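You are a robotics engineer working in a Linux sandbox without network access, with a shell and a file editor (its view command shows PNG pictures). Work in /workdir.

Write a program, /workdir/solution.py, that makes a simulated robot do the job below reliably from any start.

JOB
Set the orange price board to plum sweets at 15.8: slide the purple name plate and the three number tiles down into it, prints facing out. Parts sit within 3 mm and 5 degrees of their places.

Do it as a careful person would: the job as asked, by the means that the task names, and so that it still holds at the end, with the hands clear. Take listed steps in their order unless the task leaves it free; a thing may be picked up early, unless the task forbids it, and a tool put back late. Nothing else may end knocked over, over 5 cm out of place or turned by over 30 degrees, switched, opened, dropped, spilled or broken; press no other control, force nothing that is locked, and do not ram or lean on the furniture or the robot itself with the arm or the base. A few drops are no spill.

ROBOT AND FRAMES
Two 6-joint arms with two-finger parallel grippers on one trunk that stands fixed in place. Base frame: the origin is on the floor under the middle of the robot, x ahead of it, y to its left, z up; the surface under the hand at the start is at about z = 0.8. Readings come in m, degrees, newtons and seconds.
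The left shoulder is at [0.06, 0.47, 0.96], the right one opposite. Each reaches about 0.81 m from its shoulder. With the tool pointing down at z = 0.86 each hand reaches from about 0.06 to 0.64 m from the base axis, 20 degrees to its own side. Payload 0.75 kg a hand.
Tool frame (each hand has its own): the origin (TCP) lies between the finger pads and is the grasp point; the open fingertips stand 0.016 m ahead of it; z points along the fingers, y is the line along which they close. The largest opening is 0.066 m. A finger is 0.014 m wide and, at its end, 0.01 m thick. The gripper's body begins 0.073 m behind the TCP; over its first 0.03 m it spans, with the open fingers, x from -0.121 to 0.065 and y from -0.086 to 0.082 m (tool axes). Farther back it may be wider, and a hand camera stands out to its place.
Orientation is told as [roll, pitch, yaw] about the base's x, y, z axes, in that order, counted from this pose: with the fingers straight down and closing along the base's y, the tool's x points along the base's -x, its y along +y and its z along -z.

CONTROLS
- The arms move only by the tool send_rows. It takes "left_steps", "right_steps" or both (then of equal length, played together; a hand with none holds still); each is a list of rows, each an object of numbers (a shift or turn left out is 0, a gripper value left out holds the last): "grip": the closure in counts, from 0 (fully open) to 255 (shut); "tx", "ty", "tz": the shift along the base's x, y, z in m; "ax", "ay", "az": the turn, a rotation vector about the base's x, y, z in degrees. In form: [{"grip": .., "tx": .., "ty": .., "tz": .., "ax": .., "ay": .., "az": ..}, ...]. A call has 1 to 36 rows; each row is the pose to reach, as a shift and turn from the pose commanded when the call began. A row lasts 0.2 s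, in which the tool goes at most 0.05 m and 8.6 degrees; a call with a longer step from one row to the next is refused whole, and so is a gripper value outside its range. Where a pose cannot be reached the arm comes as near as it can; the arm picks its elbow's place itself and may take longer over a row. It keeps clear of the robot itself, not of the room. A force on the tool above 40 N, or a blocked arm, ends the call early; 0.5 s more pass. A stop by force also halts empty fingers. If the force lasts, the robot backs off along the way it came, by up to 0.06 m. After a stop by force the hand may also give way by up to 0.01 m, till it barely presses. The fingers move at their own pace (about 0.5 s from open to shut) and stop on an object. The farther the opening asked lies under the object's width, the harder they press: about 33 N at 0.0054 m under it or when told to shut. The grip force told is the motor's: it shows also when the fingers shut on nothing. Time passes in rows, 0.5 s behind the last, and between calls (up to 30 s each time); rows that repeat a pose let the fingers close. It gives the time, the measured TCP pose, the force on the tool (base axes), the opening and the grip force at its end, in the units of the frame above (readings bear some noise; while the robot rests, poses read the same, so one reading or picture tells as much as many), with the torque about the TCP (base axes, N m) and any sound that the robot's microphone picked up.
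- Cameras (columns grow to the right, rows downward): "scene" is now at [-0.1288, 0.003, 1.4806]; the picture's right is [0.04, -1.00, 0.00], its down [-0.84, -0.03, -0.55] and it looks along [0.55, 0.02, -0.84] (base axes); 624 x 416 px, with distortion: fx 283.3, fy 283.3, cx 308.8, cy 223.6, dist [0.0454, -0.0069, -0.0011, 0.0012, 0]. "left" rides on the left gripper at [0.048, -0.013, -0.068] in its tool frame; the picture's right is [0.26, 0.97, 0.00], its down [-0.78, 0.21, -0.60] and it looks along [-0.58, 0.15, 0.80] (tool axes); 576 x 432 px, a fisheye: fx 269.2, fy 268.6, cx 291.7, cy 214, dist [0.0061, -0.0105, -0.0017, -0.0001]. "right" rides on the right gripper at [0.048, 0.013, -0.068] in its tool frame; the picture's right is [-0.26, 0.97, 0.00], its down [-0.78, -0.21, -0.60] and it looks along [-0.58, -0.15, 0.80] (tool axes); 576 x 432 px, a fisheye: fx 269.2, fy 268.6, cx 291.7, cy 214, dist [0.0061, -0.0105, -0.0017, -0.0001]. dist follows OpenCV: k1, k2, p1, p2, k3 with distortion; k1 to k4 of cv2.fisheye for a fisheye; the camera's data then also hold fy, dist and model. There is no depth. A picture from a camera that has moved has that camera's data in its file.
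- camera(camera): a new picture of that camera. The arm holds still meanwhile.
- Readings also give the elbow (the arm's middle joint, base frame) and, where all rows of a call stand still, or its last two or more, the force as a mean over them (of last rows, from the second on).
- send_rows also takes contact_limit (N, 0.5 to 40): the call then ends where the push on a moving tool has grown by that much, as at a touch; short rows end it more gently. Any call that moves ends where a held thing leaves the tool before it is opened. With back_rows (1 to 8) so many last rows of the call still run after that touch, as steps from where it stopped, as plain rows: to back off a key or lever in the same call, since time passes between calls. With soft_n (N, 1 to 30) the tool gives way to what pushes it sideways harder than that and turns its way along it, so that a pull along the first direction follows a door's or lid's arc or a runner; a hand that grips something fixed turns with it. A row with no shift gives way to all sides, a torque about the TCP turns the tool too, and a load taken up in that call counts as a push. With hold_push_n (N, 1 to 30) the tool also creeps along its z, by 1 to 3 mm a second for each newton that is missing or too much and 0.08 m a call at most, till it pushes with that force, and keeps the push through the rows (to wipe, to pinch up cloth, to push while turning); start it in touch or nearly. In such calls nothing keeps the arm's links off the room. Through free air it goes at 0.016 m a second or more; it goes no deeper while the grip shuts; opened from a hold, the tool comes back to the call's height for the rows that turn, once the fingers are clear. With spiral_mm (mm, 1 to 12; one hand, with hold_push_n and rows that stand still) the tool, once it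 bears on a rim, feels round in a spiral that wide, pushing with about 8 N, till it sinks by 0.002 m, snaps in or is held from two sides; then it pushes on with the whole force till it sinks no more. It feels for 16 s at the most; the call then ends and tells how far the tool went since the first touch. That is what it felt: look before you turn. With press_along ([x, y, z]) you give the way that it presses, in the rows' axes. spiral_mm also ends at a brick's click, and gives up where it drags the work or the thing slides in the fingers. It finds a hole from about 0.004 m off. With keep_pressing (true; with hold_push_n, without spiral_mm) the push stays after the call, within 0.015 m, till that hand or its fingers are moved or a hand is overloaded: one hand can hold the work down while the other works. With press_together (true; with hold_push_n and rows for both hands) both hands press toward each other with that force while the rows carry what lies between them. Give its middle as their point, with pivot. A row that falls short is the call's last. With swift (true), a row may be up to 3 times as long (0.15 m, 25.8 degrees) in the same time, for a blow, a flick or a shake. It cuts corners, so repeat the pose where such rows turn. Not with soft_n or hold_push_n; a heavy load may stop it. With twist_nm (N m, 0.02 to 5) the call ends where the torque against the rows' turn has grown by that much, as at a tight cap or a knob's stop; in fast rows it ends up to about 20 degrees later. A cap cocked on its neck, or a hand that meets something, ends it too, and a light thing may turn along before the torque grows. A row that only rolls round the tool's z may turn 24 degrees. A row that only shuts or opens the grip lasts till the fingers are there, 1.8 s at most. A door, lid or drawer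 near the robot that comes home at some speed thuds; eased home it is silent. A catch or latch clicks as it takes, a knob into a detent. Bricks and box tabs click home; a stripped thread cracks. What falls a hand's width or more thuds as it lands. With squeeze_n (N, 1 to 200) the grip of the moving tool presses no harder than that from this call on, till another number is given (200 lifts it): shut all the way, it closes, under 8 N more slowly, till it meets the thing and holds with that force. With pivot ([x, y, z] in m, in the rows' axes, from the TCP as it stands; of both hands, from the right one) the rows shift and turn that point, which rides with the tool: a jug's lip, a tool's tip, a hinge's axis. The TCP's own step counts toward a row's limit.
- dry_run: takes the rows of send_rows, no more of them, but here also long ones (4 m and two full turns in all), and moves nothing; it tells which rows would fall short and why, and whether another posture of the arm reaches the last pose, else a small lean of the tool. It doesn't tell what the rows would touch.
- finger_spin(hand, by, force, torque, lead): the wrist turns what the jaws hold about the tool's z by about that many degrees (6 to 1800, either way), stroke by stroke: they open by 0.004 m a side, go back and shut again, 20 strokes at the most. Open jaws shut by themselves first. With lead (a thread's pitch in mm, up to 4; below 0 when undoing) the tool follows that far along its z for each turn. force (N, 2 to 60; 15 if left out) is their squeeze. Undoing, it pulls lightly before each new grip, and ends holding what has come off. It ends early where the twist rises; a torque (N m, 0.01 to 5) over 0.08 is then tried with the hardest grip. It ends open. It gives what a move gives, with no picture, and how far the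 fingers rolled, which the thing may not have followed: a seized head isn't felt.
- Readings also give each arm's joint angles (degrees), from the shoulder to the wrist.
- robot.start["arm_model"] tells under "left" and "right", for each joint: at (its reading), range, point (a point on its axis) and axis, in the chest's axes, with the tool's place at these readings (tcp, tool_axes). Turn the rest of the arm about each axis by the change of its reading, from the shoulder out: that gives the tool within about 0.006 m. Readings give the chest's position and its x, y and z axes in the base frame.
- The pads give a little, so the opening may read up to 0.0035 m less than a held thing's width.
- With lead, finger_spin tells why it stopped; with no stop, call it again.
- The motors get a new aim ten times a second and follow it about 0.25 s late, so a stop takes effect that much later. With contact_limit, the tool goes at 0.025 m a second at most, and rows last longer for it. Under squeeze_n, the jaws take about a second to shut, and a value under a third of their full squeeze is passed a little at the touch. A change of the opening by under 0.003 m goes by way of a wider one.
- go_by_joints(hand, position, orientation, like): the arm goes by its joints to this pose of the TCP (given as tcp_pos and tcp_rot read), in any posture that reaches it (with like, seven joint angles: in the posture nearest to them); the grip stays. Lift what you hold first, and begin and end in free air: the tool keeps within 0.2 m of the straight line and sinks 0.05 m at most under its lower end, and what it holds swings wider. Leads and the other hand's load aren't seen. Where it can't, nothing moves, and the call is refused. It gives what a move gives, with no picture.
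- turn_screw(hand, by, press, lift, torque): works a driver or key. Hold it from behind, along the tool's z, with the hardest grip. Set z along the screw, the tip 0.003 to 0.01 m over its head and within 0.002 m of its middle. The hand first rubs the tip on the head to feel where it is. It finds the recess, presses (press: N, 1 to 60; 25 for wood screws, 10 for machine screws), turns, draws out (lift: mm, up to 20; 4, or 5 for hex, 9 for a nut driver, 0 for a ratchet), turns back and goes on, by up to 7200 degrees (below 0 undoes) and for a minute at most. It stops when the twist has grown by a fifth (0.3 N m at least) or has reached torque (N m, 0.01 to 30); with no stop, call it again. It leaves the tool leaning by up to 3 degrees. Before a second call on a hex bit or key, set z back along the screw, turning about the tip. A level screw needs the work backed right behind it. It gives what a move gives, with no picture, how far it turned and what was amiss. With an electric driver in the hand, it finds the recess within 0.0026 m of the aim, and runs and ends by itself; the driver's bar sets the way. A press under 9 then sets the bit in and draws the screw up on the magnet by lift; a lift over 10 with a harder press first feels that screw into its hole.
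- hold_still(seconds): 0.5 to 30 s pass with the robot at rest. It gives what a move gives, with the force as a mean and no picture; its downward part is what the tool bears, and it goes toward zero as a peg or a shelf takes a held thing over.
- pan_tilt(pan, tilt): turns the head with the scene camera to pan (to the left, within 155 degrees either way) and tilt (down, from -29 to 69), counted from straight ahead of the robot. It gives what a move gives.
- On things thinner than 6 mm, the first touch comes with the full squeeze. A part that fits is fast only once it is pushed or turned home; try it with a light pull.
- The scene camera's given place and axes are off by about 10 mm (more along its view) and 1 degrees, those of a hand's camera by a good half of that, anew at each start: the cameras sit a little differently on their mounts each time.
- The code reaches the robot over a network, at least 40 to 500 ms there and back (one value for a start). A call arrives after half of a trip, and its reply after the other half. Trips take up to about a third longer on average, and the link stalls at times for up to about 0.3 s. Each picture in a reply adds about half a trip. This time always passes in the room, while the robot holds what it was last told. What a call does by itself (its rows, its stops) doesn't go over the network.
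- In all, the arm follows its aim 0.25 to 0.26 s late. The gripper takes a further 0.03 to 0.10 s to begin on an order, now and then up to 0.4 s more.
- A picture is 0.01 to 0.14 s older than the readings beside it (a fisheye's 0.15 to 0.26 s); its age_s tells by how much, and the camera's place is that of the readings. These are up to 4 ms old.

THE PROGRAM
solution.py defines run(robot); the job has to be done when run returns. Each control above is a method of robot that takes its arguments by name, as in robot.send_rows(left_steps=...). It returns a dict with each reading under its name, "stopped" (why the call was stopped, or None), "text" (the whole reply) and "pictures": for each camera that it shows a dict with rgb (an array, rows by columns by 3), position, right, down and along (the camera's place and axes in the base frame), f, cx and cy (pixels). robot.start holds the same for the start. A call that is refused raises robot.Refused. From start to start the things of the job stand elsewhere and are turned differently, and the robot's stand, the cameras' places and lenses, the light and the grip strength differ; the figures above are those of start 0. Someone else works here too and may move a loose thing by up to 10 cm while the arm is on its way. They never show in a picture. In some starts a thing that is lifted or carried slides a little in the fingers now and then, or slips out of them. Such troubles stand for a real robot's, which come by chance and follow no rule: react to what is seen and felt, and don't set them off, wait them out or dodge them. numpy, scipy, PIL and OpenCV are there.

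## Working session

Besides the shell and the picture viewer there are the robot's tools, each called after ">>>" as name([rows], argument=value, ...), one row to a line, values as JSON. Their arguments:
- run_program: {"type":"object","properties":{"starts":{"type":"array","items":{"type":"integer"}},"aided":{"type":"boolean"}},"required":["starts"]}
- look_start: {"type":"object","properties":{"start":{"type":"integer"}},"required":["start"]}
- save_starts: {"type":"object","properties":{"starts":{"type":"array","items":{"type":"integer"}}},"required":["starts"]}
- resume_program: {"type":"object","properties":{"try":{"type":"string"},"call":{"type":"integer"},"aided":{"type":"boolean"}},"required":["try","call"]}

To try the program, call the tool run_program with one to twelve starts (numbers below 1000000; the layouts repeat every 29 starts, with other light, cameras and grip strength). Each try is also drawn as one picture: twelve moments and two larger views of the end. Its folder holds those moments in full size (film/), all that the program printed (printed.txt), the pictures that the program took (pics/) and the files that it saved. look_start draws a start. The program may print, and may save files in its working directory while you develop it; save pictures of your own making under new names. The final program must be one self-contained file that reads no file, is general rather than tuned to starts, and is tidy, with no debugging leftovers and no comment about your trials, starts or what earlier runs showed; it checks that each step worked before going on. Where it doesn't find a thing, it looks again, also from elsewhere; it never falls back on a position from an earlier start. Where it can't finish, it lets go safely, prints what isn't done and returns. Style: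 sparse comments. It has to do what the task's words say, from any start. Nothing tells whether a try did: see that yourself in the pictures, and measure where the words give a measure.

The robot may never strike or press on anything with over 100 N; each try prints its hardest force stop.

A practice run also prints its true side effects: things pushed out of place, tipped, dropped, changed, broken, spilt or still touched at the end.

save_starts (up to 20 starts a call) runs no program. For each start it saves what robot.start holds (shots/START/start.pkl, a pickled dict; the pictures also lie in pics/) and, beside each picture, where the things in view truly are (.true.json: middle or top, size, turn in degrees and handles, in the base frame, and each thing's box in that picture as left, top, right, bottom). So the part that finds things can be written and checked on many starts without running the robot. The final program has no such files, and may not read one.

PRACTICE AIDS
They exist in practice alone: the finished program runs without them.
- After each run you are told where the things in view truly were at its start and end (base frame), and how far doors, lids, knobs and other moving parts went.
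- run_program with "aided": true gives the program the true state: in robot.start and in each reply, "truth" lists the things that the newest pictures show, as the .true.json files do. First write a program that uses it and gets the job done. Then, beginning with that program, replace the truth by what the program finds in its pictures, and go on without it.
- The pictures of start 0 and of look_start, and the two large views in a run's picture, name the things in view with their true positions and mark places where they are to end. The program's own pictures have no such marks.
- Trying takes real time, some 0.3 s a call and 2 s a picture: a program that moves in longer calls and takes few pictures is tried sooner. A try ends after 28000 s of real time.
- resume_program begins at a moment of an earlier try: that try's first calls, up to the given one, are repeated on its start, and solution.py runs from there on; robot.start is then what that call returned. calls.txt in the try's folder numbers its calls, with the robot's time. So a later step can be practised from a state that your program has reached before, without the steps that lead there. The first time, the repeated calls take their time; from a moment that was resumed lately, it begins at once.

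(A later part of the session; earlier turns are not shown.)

View /tmp/m0.png

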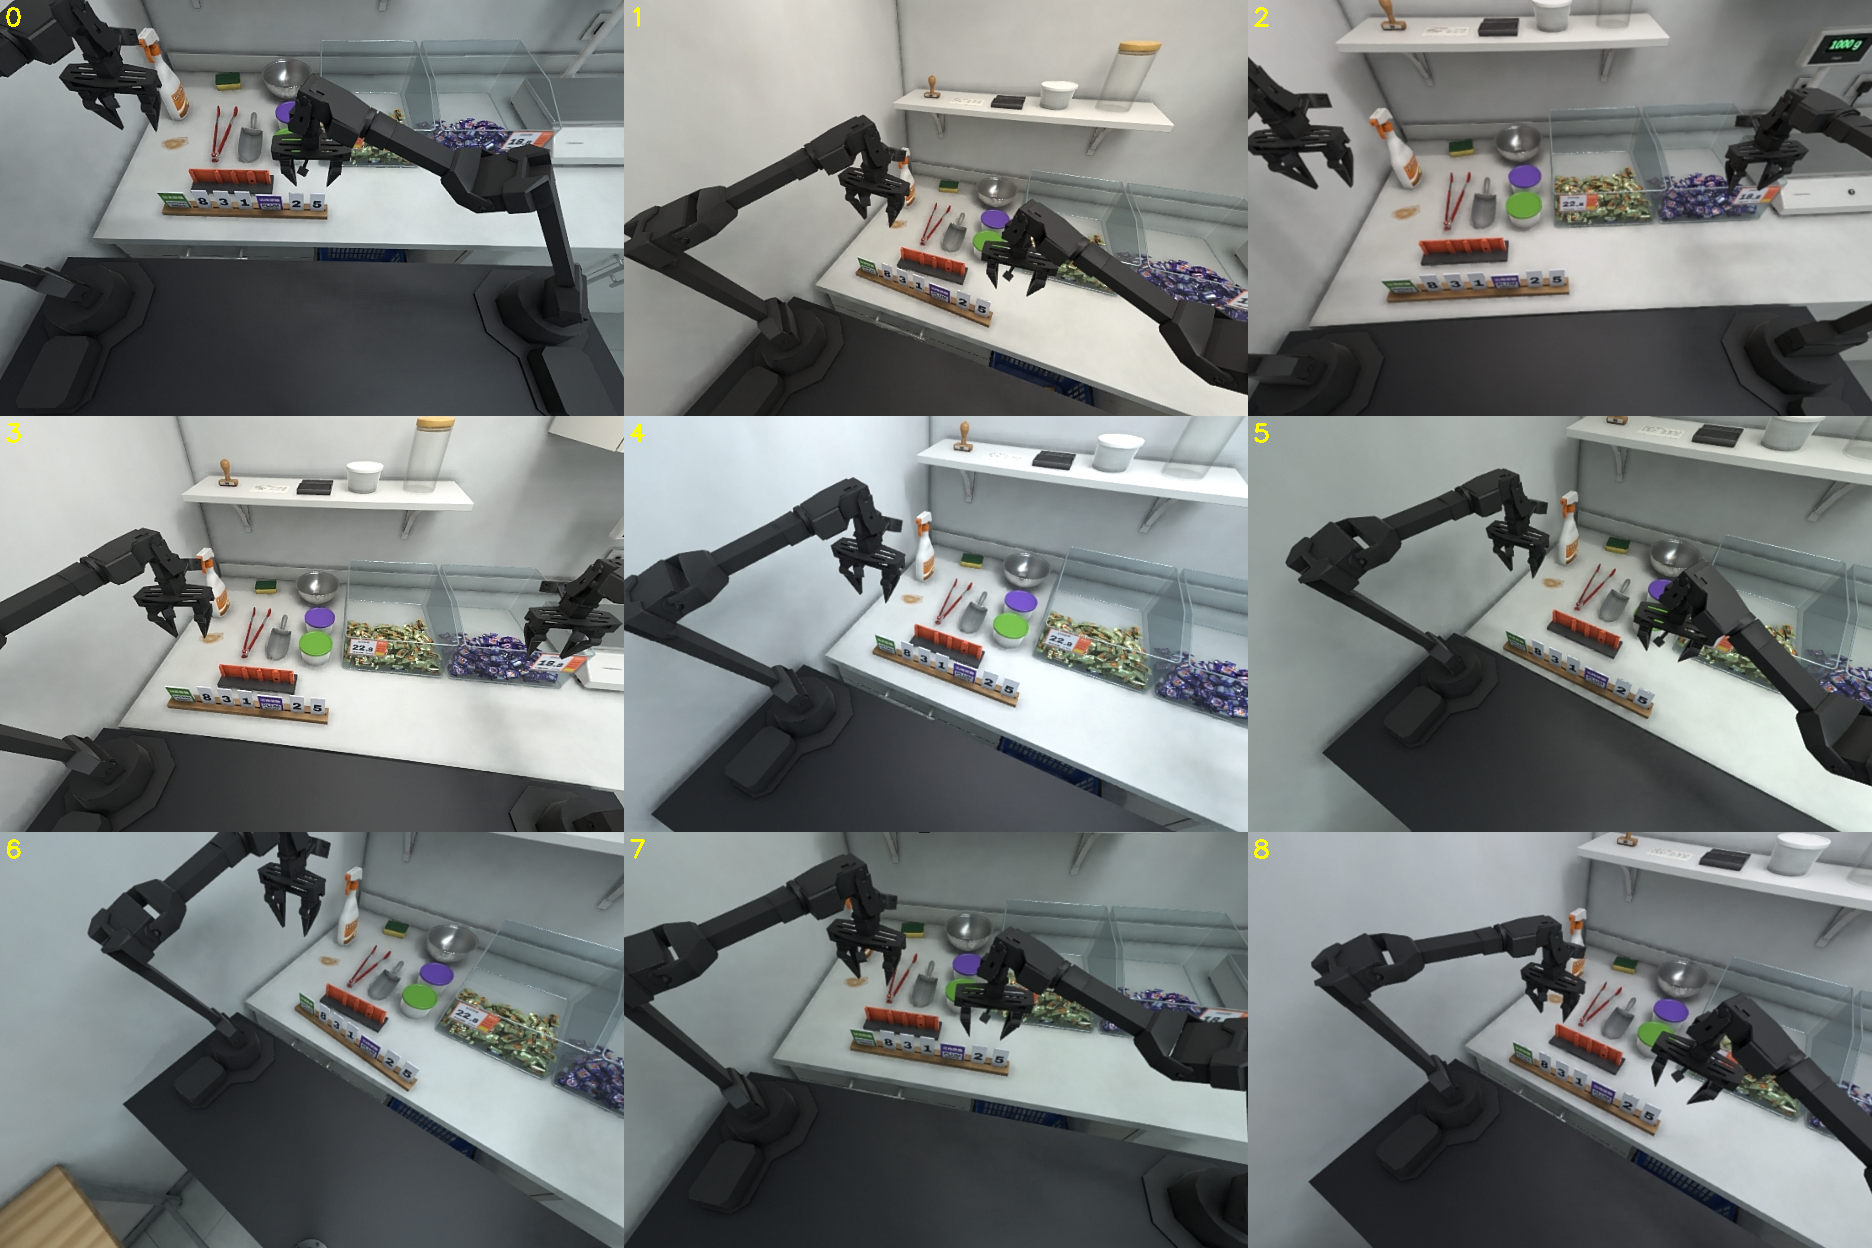

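View /tmp/m1.png

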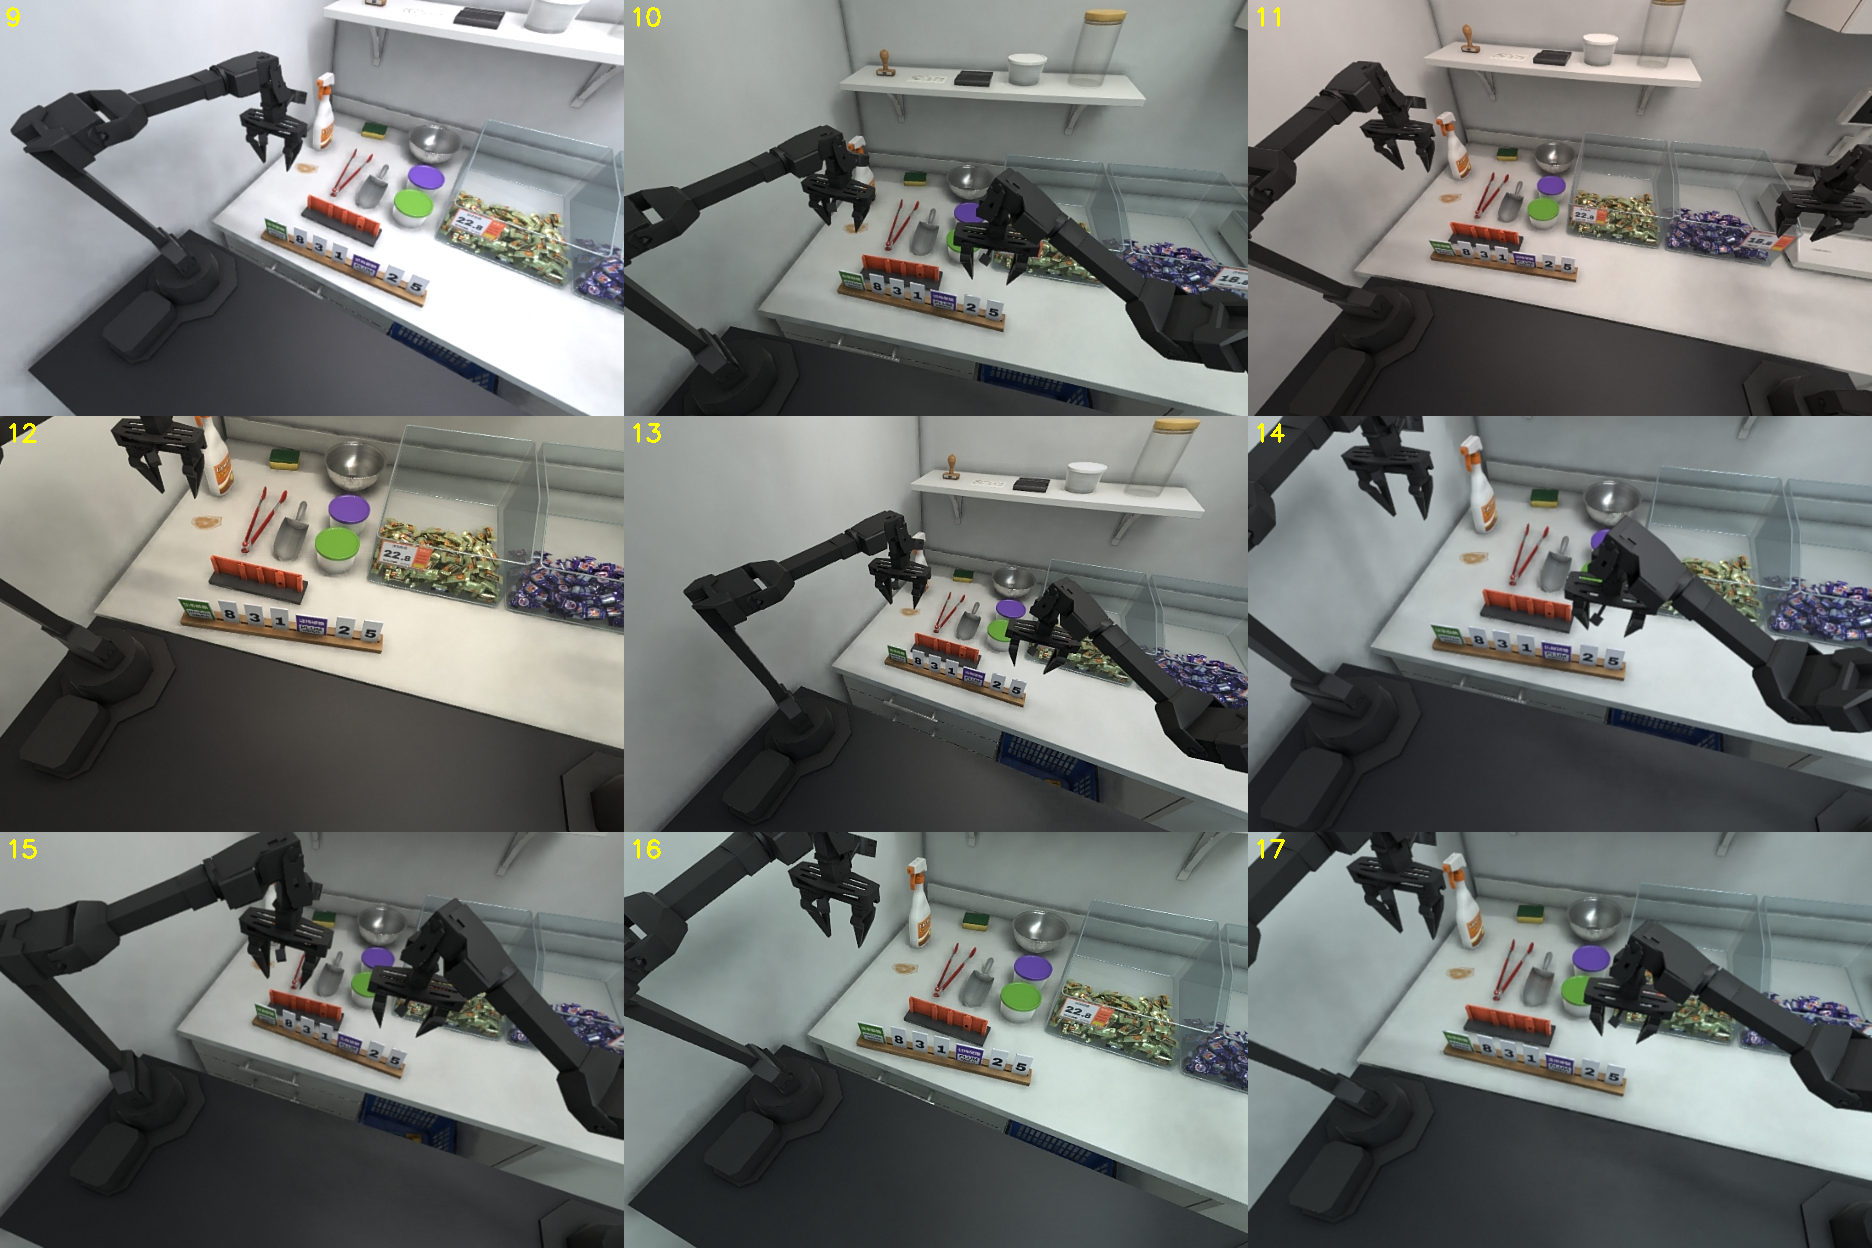

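```bash
mkdir -p /workdir/dev; cd /workdir; cat > dev/base.py <<'E'
import numpy as np, pickle, time
from scipy.spatial.transform import Rotation as Rot
R0 = np.diag([-1.0, 1.0, -1.0])
def rpy(r, p, y):
    return Rot.from_euler('xyz', [r, p, y], degrees=True).as_matrix() @ R0
class Arm:
    def __init__(s, robot, side):
        s.robot, s.side = robot, side
        s.read(robot.start)
        s.cp, s.cR = s.p.copy(), s.R.copy()
    def read(s, r):
        s.last = r
        s.p = np.array(r[s.side + '_tcp_pos'], float)
        s.R = rpy(*r[s.side + '_tcp_rot'])
    def go(s, p, R, grip=None, step=0.03, rest=1, **kw):
        p = np.array(p, float)
        d = p - s.cp
        w = Rot.from_matrix(R @ s.cR.T).as_rotvec(degrees=True)
        n = int(max(1, np.ceil(np.linalg.norm(d) / step), np.ceil(np.linalg.norm(w) / 8)))
        rows = []
        for f in [(i + 1) / n for i in range(n)] + [1] * rest:
            row = dict(zip(('tx', 'ty', 'tz', 'ax', 'ay', 'az'), map(float, np.r_[d, w] * f)))
            if grip is not None: row['grip'] = grip
            rows.append(row)
        r = s.robot.send_rows(**{s.side + '_steps': rows}, **kw)
        s.cp, s.cR = p, R
        s.read(r)
        e = Rot.from_matrix(s.R @ R.T).as_rotvec(degrees=True)
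        print(s.side, 'go', p.round(4), 'err mm', ((s.p - p) * 1e3).round(1), 'deg', e.round(1), 'F', r[s.side + '_ft_force'], 'w', r[s.side + '_grip_width'], r['stopped'], list(r.get('pictures', {})), 't', r['clock'])
        return r
E
cat dev/base.py > solution.py; cat >> solution.py <<'E'
def run(robot):
    L, Rr = Arm(robot, 'left'), Arm(robot, 'right')
    T = {t['name']: t for t in robot.start['truth']}
    b = np.array(T['price board']['centre'])
    log = []
    def shot(tag, cam='left'):
        r = robot.camera(camera=cam)
        log.append((tag, r))
    r = Rr.go([0.3, -0.3, 1.05], rpy(0, 0, 0))
    print(r['text'])
    for dy in (0.08, 0.03, -0.03, -0.08):
        L.go([b[0] + 0.0, b[1] + dy, 0.93], rpy(0, 0, 0)); shot('y0')
    for dy in (-0.08, -0.03, 0.03, 0.08):
        L.go([b[0] + 0.06, b[1] + dy, 0.90], rpy(0, 0, 0)); shot('top')
    L.go([b[0], b[1] + 0.08, 0.95], rpy(0, 0, 0))
    for dy in (0.08, 0.0, -0.08):
        L.go([b[0] - 0.01, b[1] + dy, 0.91], rpy(0, -25, 0)); shot('front')
    L.go([b[0], b[1], 0.97], rpy(0, 0, -90)); shot('m90')
    for dy in (0.08, 0.02, -0.03, -0.08):
        L.go([b[0] + 0.01, b[1] + dy, 0.945], rpy(0, 0, -90)); shot('m90')
    for dy in (-0.08, -0.03, 0.02, 0.08):
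        L.go([b[0] + 0.01, b[1] + dy, 0.90], rpy(0, 0, -90)); shot('m90low')
    L.go([b[0], b[1], 0.97], rpy(0, 0, -90), grip=255, rest=4); shot('shut')
    pickle.dump(log, open('log.pkl', 'wb'))
E
```

```text
(no output)
```

>>> run_program(starts=[0], aided=true)

```text
start 0: the program ran to its end; ended at 55 s after 44 calls; force stops 0; side effects: none; picture: runs/004_start0/film.png
truly, at the start (base frame, m): purple name plate middle [0.346, 0.123, 0.845], turned -91.0 degrees; number one tile middle [0.351, 0.196, 0.845], turned -91.0 degrees; number five tile middle [0.349, -0.008, 0.845], turned -91.0 degrees; number eight tile middle [0.352, 0.312, 0.845], turned -91.0 degrees; number two tile middle [0.35, 0.05, 0.845], turned -91.0 degrees; green name plate middle [0.348, 0.385, 0.845], turned -91.0 degrees; number three tile middle [0.352, 0.254, 0.845], turned -91.0 degrees; tile holder middle [0.349, 0.196, 0.808], turned -91.0 degrees; price board middle [0.445, 0.25, 0.833], turned -90.0 degrees; green tub lid middle [0.58, 0.08, 0.864], turned -90.0 degrees; green sweet middle [0.571, -0.036, 0.839], turned 54.0 degrees; green sweet middle [0.55, -0.087, 0.825], turned -1.0 degrees; green sweet middle [0.558, -0.109, 0.851], turned -124.0 degrees; green sweet middle [0.572, -0.054, 0.837], turned 171.0 degrees; green sweet middle [0.548, -0.145, 0.853], turned -168.0 degrees; green sweet middle [0.57, -0.059, 0.818], turned 98.0 degrees
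truly, at the end (base frame, m): purple name plate middle [0.346, 0.123, 0.845], turned -91.0 degrees; number one tile middle [0.351, 0.196, 0.845], turned -91.0 degrees; number five tile middle [0.349, -0.008, 0.845], turned -91.0 degrees; number eight tile middle [0.352, 0.312, 0.845], turned -91.0 degrees; price board middle [0.445, 0.25, 0.833], turned -90.0 degrees; number three tile middle [0.352, 0.254, 0.845], turned -91.0 degrees; tile holder middle [0.349, 0.196, 0.808], turned -91.0 degrees; green name plate middle [0.348, 0.385, 0.845], turned -91.0 degrees; green tub lid middle [0.58, 0.08, 0.864], turned -90.0 degrees; number two tile middle [0.35, 0.05, 0.845], turned -91.0 degrees; sweet scoop middle [0.65, 0.215, 0.821], turned 2.0 degrees; tub with the green lid middle [0.58, 0.08, 0.833], turned -90.0 degrees; tongs middle [0.676, 0.339, 0.815], turned 0.0 degrees; top drawer middle [0.59, 0.298, 0.688], slid to 0.0 (shut 0.0, open 0.695); green sweet middle [0.547, -0.259, 0.842], turned -11.0 degrees; green sweet middle [0.55, -0.216, 0.857], turned -176.0 degrees
truly, parts that move: top drawer slides from 0 (shut) to 695 (open) mm: 0 at the start, 0 to 0 on the way, 0 at the end
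eg [-0.1 -0.   0.3] F [-2.6, 1.3, 1.5] w 0.0662 None [] t 5.7
left go [0.445 0.28  0.93 ] err mm [-3.9  2.6 -2.6] deg [-0.   0.2  0.1] F [-5.2, 3.3, -0.8] w 0.0662 None [] t 7.8
left go [0.445 0.22  0.93 ] err mm [-3.6  3.  -2.8] deg [0.1 0.3 0.2] F [-5.5, 4.3, -1.3] w 0.0662 None [] t 10.1
left go [0.445 0.17  0.93 ] err mm [-3.   3.  -3.9] deg [0.2 0.2 0.1] F [-6.8, 5.7, -0.3] w 0.0662 None [] t 12.3
left go [0.505 0.17  0.9  ] err mm [-4.   2.  -4.9] deg [0.3 0.3 0.5] F [-7.7, 5.8, -1.3] w 0.0662 None [] t 14.6
left go [0.505 0.22  0.9  ] err mm [ -2.8   1.6 -13.7] deg [0.7 1.1 0.3] F [8.2, -4.7, -1.1] w 0.0662 None [] t 16.6
left go [0.505 0.28  0.9  ] err mm [ -3.4  -0.1 -11.3] deg [0.5 1.1 0.2] F [7.9, -3.9, -2.1] w 0.0662 None [] t 18.9
left go [0.505 0.33  0.9  ] err mm [-3.9  0.6 -9.6] deg [0.2 1.1 0.2] F [8.2, -1.9, -0.8] w 0.0662 None [] t 21.0
left go [0.445 0.33  0.95 ] err mm [ 0.1  2.2 -6.5] deg [ 0.1  0.6 -0.1] F [6.4, -1.5, -0.8] w 0.0662 None [] t 23.3
left go [0.435 0.33  0.91 ] err mm [-1.9  1.9 -5.1] deg [0.5 0.5 0.1] F [5.6, -1.7, -1.1] w 0.0662 None [] t 25.3
left go [0.435 0.25  0.91 ] err mm [-3.8  3.9 -1.8] deg [ 0.4 -0.1 -0. ] F [-3.7, 4.0, -0.1] w 0.0662 None [] t 27.6
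left go [0.435 0.17  0.91 ] err mm [-3.5  4.  -2.1] deg [ 0.5 -0.1 -0.1] F [-3.9, 3.6, 0.2] w 0.0662 None [] t 29.9
left go [0.445 0.25  0.97 ] err mm [-4.   0.1 -2.3] deg [-0.5  1.6  0.2] F [-5.9, 2.1, -1.4] w 0.0662 None [] t 34.0
left go [0.455 0.33  0.945] err mm [-2.1  0.2 -6.9] deg [-0.4  2.2  0.3] F [6.9, -2.7, 0.2] w 0.0662 None [] t 36.2
left go [0.455 0.27  0.945] err mm [-2.9  2.1 -3.1] deg [-0.4  1.6 -0.2] F [-6.4, 4.7, -1.2] w 0.0662 None [] t 38.3
left go [0.455 0.22  0.945] err mm [-3.3  2.4 -3.4] deg [-0.4  1.5 -0.2] F [-6.1, 4.3, -1.6] w 0.0662 None [] t 40.4
left go [0.455 0.17  0.945] err mm [-2.5  2.6 -3.7] deg [-0.2  1.5 -0.1] F [-6.9, 5.5, -0.5] w 0.0662 None [] t 42.5
left go [0.455 0.17  0.9  ] err mm [-0.3  1.1  0.4] deg [-0.6  1.  -0. ] F [-0.5, 0.3, 2.2] w 0.0662 None [] t 44.6
left go [0.455 0.22  0.9  ] err mm [ -2.1   1.6 -10.5] deg [0.1 2.2 0.2] F [7.3, -5.4, -1.5] w 0.0662 None [] t 46.7
left go [0.455 0.27  0.9  ] err mm [-2.9  1.2 -8.7] deg [-0.1  2.2  0.2] F [5.6, -3.2, -1.3] w 0.0662 None [] t 48.7
left go [0.455 0.33  0.9  ] err mm [-3.   1.1 -8.1] deg [-0.4  2.2  0.3] F [7.3, -2.7, -1.4] w 0.0662 None [] t 50.8
left go [0.445 0.25  0.97 ] err mm [-3.   3.1 -4.6] deg [-0.1  1.8 -0.1] F [-3.8, 2.3, -2.5] w 0.0002 None [] t 53.9
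```

```bash
cd /workdir; ls runs/004_start0 runs/004_start0/pics | head -70; head -30 runs/004_start0/printed.txt; head -5 runs/004_start0/calls.txt
```

```text
runs/004_start0:
calls.txt
film
film.png
log.pkl
pics
printed.txt
solution.py

runs/004_start0/pics:
000_left.json
000_left.png
000_right.json
000_right.png
000_scene.json
000_scene.png
004_left.json
004_left.png
006_left.json
006_left.png
008_left.json
008_left.png
011_left.json
011_left.png
013_left.json
013_left.png
015_left.json
015_left.png
018_left.json
018_left.png
020_left.json
020_left.png
024_left.json
024_left.png
026_left.json
026_left.png
028_left.json
028_left.png
031_left.json
031_left.png
033_left.json
033_left.png
035_left.json
035_left.png
038_left.json
038_left.png
040_left.json
040_left.png
042_left.json
042_left.png
045_left.json
045_left.png
047_left.json
047_left.png
049_left.json
049_left.png
052_left.json
052_left.png
right go [ 0.3  -0.3   1.05] err mm [0.9 1.5 6.9] deg [ 0.8  0.3 -0.3] F [4.1, 3.4, 1.3] w 0.066 None [] t 3.2
clock: 3.2
left_tcp_pos: [0.3563, 0.3681, 1.0961]
left_tcp_rot: [0.3, 1.0, -0.1]
left_ft_force: [0.3, -1.0, 0.5]
left_ft_torque: [0.05, 0.09, 0.04]
left_grip_width: 0.0662
left_finger_force: 0.0
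left_joint angles: [19.0, -7.8, 0.0, 91.9, 0.1, 96.9, 18.8]
left_elbow: [0.0773, 0.4634, 1.2657]
right_tcp_pos: [0.3009, -0.2985, 1.0569]
right_tcp_rot: [0.8, 0.3, -0.3]
right_ft_force: [4.1, 3.4, 1.3]
right_ft_torque: [-0.01, -0.09, -0.08]
right_grip_width: 0.066
right_finger_force: 0.1
right_joint angles: [34.9, -12.1, 0.0, 103.9, 0.8, 88.1, 35.1]
right_elbow: [0.0558, -0.4726, 1.2633]
right joints allow a turn about the tool's z of: [140.0, -210.0]
chest position: [-0.0001, 0.0, 0.96]
chest axes: [[1.0, 0.0, 0.0], [0.0, 1.0, 0.0], [0.0, 0.0, 1.0]]
head pan, tilt: [2.2, 56.9]
left go [0.445 0.33  0.93 ] err mm [-2.5  3.1 -0.6] deg [-0.1 -0.   0.3] F [-2.6, 1.3, 1.5] w 0.0662 None [] t 5.7
left go [0.445 0.28  0.93 ] err mm [-3.9  2.6 -2.6] deg [-0.   0.2  0.1] F [-5.2, 3.3, -0.8] w 0.0662 None [] t 7.8
left go [0.445 0.22  0.93 ] err mm [-3.6  3.  -2.8] deg [0.1 0.3 0.2] F [-5.5, 4.3, -1.3] w 0.0662 None [] t 10.1
left go [0.445 0.17  0.93 ] err mm [-3.   3.  -3.9] deg [0.2 0.2 0.1] F [-6.8, 5.7, -0.3] w 0.0662 None [] t 12.3
left go [0.505 0.17  0.9  ] err mm [-4.   2.  -4.9] deg [0.3 0.3 0.5] F [-7.7, 5.8, -1.3] w 0.0662 None [] t 14.6
left go [0.505 0.22  0.9  ] err mm [ -2.8   1.6 -13.7] deg [0.7 1.1 0.3] F [8.2, -4.7, -1.1] w 0.0662 None [] t 16.6
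left go [0.505 0.28  0.9  ] err mm [ -3.4  -0.1 -11.3] deg [0.5 1.1 0.2] F [7.9, -3.9, -2.1] w 0.0662 None [] t 18.9
left go [0.505 0.33  0.9  ] err mm [-3.9  0.6 -9.6] deg [0.2 1.1 0.2] F [8.2, -1.9, -0.8] w 0.0662 None [] t 21.0
1 3.2 s send_rows
2 5.7 s send_rows
3 6.1 s camera
4 7.8 s send_rows
5 8.2 s camera
```

View /workdir/runs/004_start0/film.png

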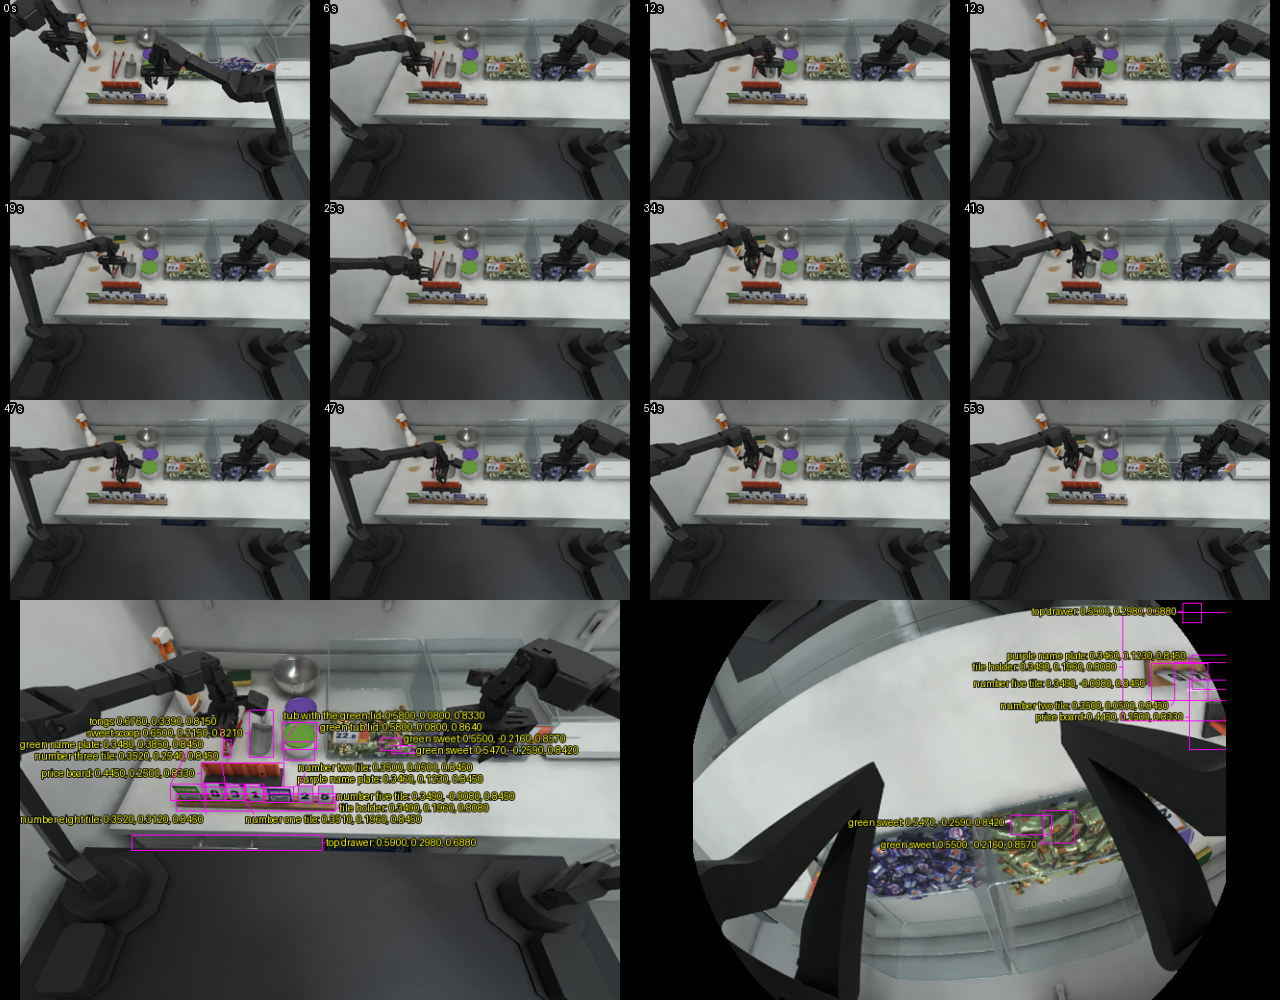

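```bash
cd /workdir; cat > dev/mont.py <<'E'
import cv2,numpy as np
def mont(ims,cols,path,scale=1,labels=None,rgb=True):
    out=[]
    for i,im in enumerate(ims):
        im=np.ascontiguousarray(im[...,::-1]) if rgb else im.copy()
        if scale!=1: im=cv2.resize(im,None,fx=scale,fy=scale,interpolation=cv2.INTER_CUBIC if scale>1 else cv2.INTER_AREA)
        cv2.putText(im,str(labels[i] if labels else i),(5,20),0,0.6,(0,255,255),2)
        out.append(im)
    while len(out)%cols: out.append(np.zeros_like(out[0]))
    cv2.imwrite(path,np.vstack([np.hstack(out[i:i+cols]) for i in range(0,len(out),cols)]))
E
python3 - <<'E'
import sys;sys.path.insert(0,'dev')
from mont import *
import pickle
log=pickle.load(open('runs/004_start0/log.pkl','rb'))
ims=[r['pictures']['left']['rgb'] for t,r in log]
mont([ims[i] for i in (0,2,5,6,8,9)],3,'/tmp/m0.png',labels=(0,2,5,6,8,9))
mont([ims[i] for i in (12,13,15,17,19,20)],3,'/tmp/m1.png',labels=(12,13,15,17,19,20))
print(log[0][1].keys())
E
```

```text
dict_keys(['stopped', 'text', 'taken', 'truth', 'pictures'])
```

View /tmp/m0.png

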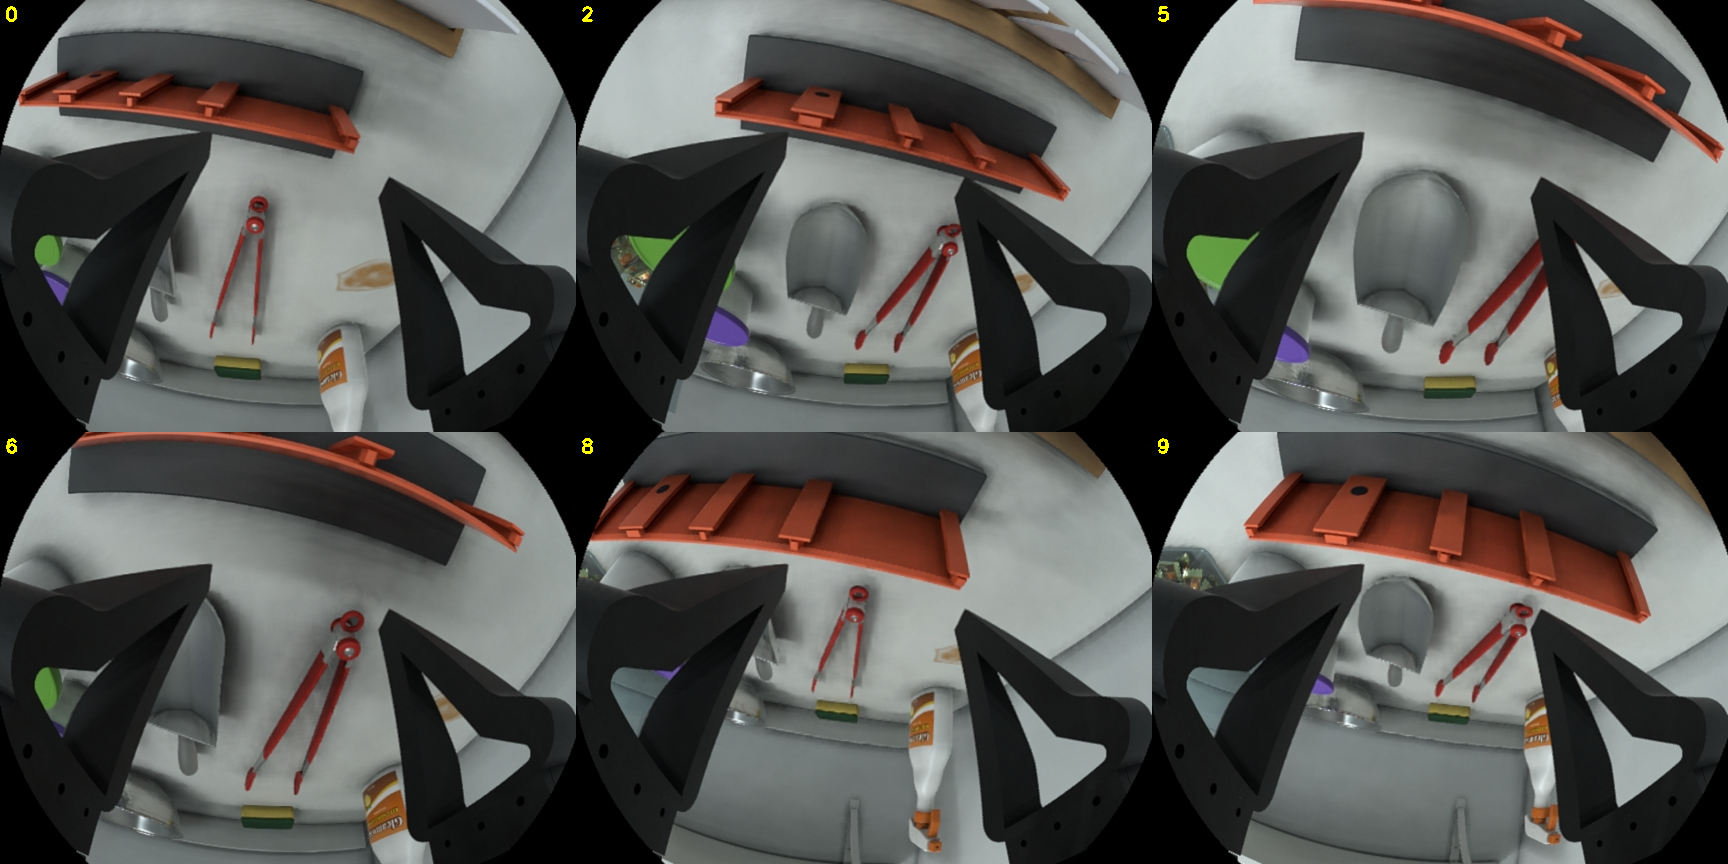

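View /tmp/m1.png

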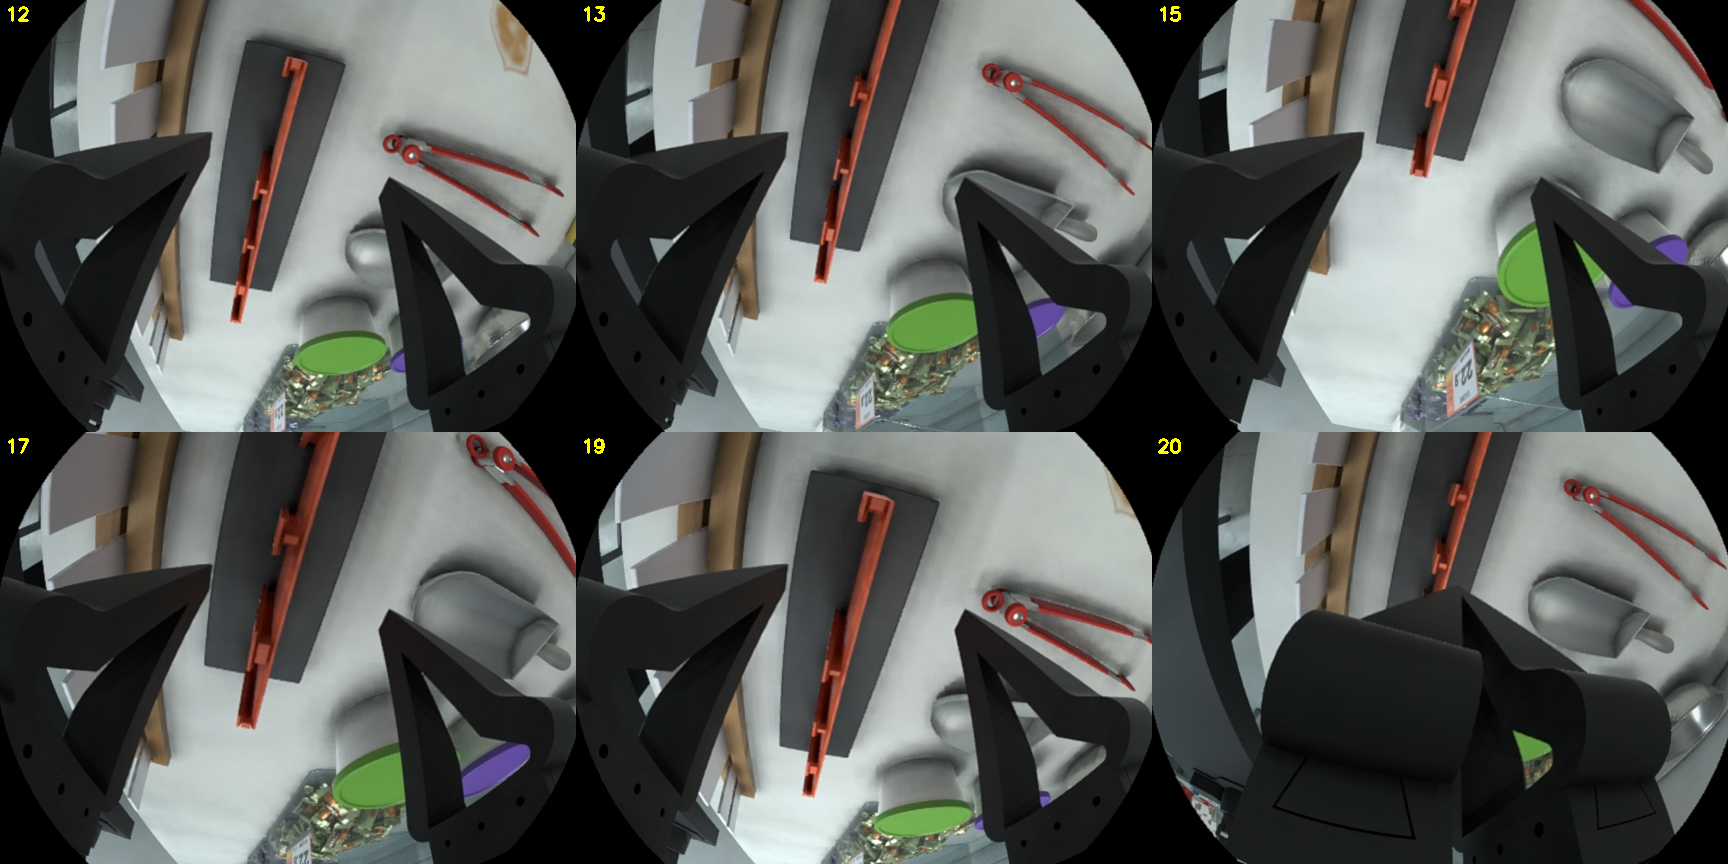

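```bash
cd /workdir; python3 - <<'E'
import sys;sys.path.insert(0,'dev')
from mont import *
import pickle
log=pickle.load(open('runs/004_start0/log.pkl','rb'))
ims=[r['pictures']['left']['rgb'] for t,r in log]
g=lambda im:(255*(im/255.)**0.7).astype(np.uint8)
mont([g(ims[9][20:200,80:520]),g(ims[10][20:200,80:520])],1,'/tmp/m0.png',scale=3.5,labels=(9,10))
mont([g(ims[i][0:300,210:370]) for i in (16,17,18,19)],4,'/tmp/m1.png',scale=3,labels=(16,17,18,19))
print(log[0][1]['taken'], log[0][1]['text'])
E
```

```text
 taken
```

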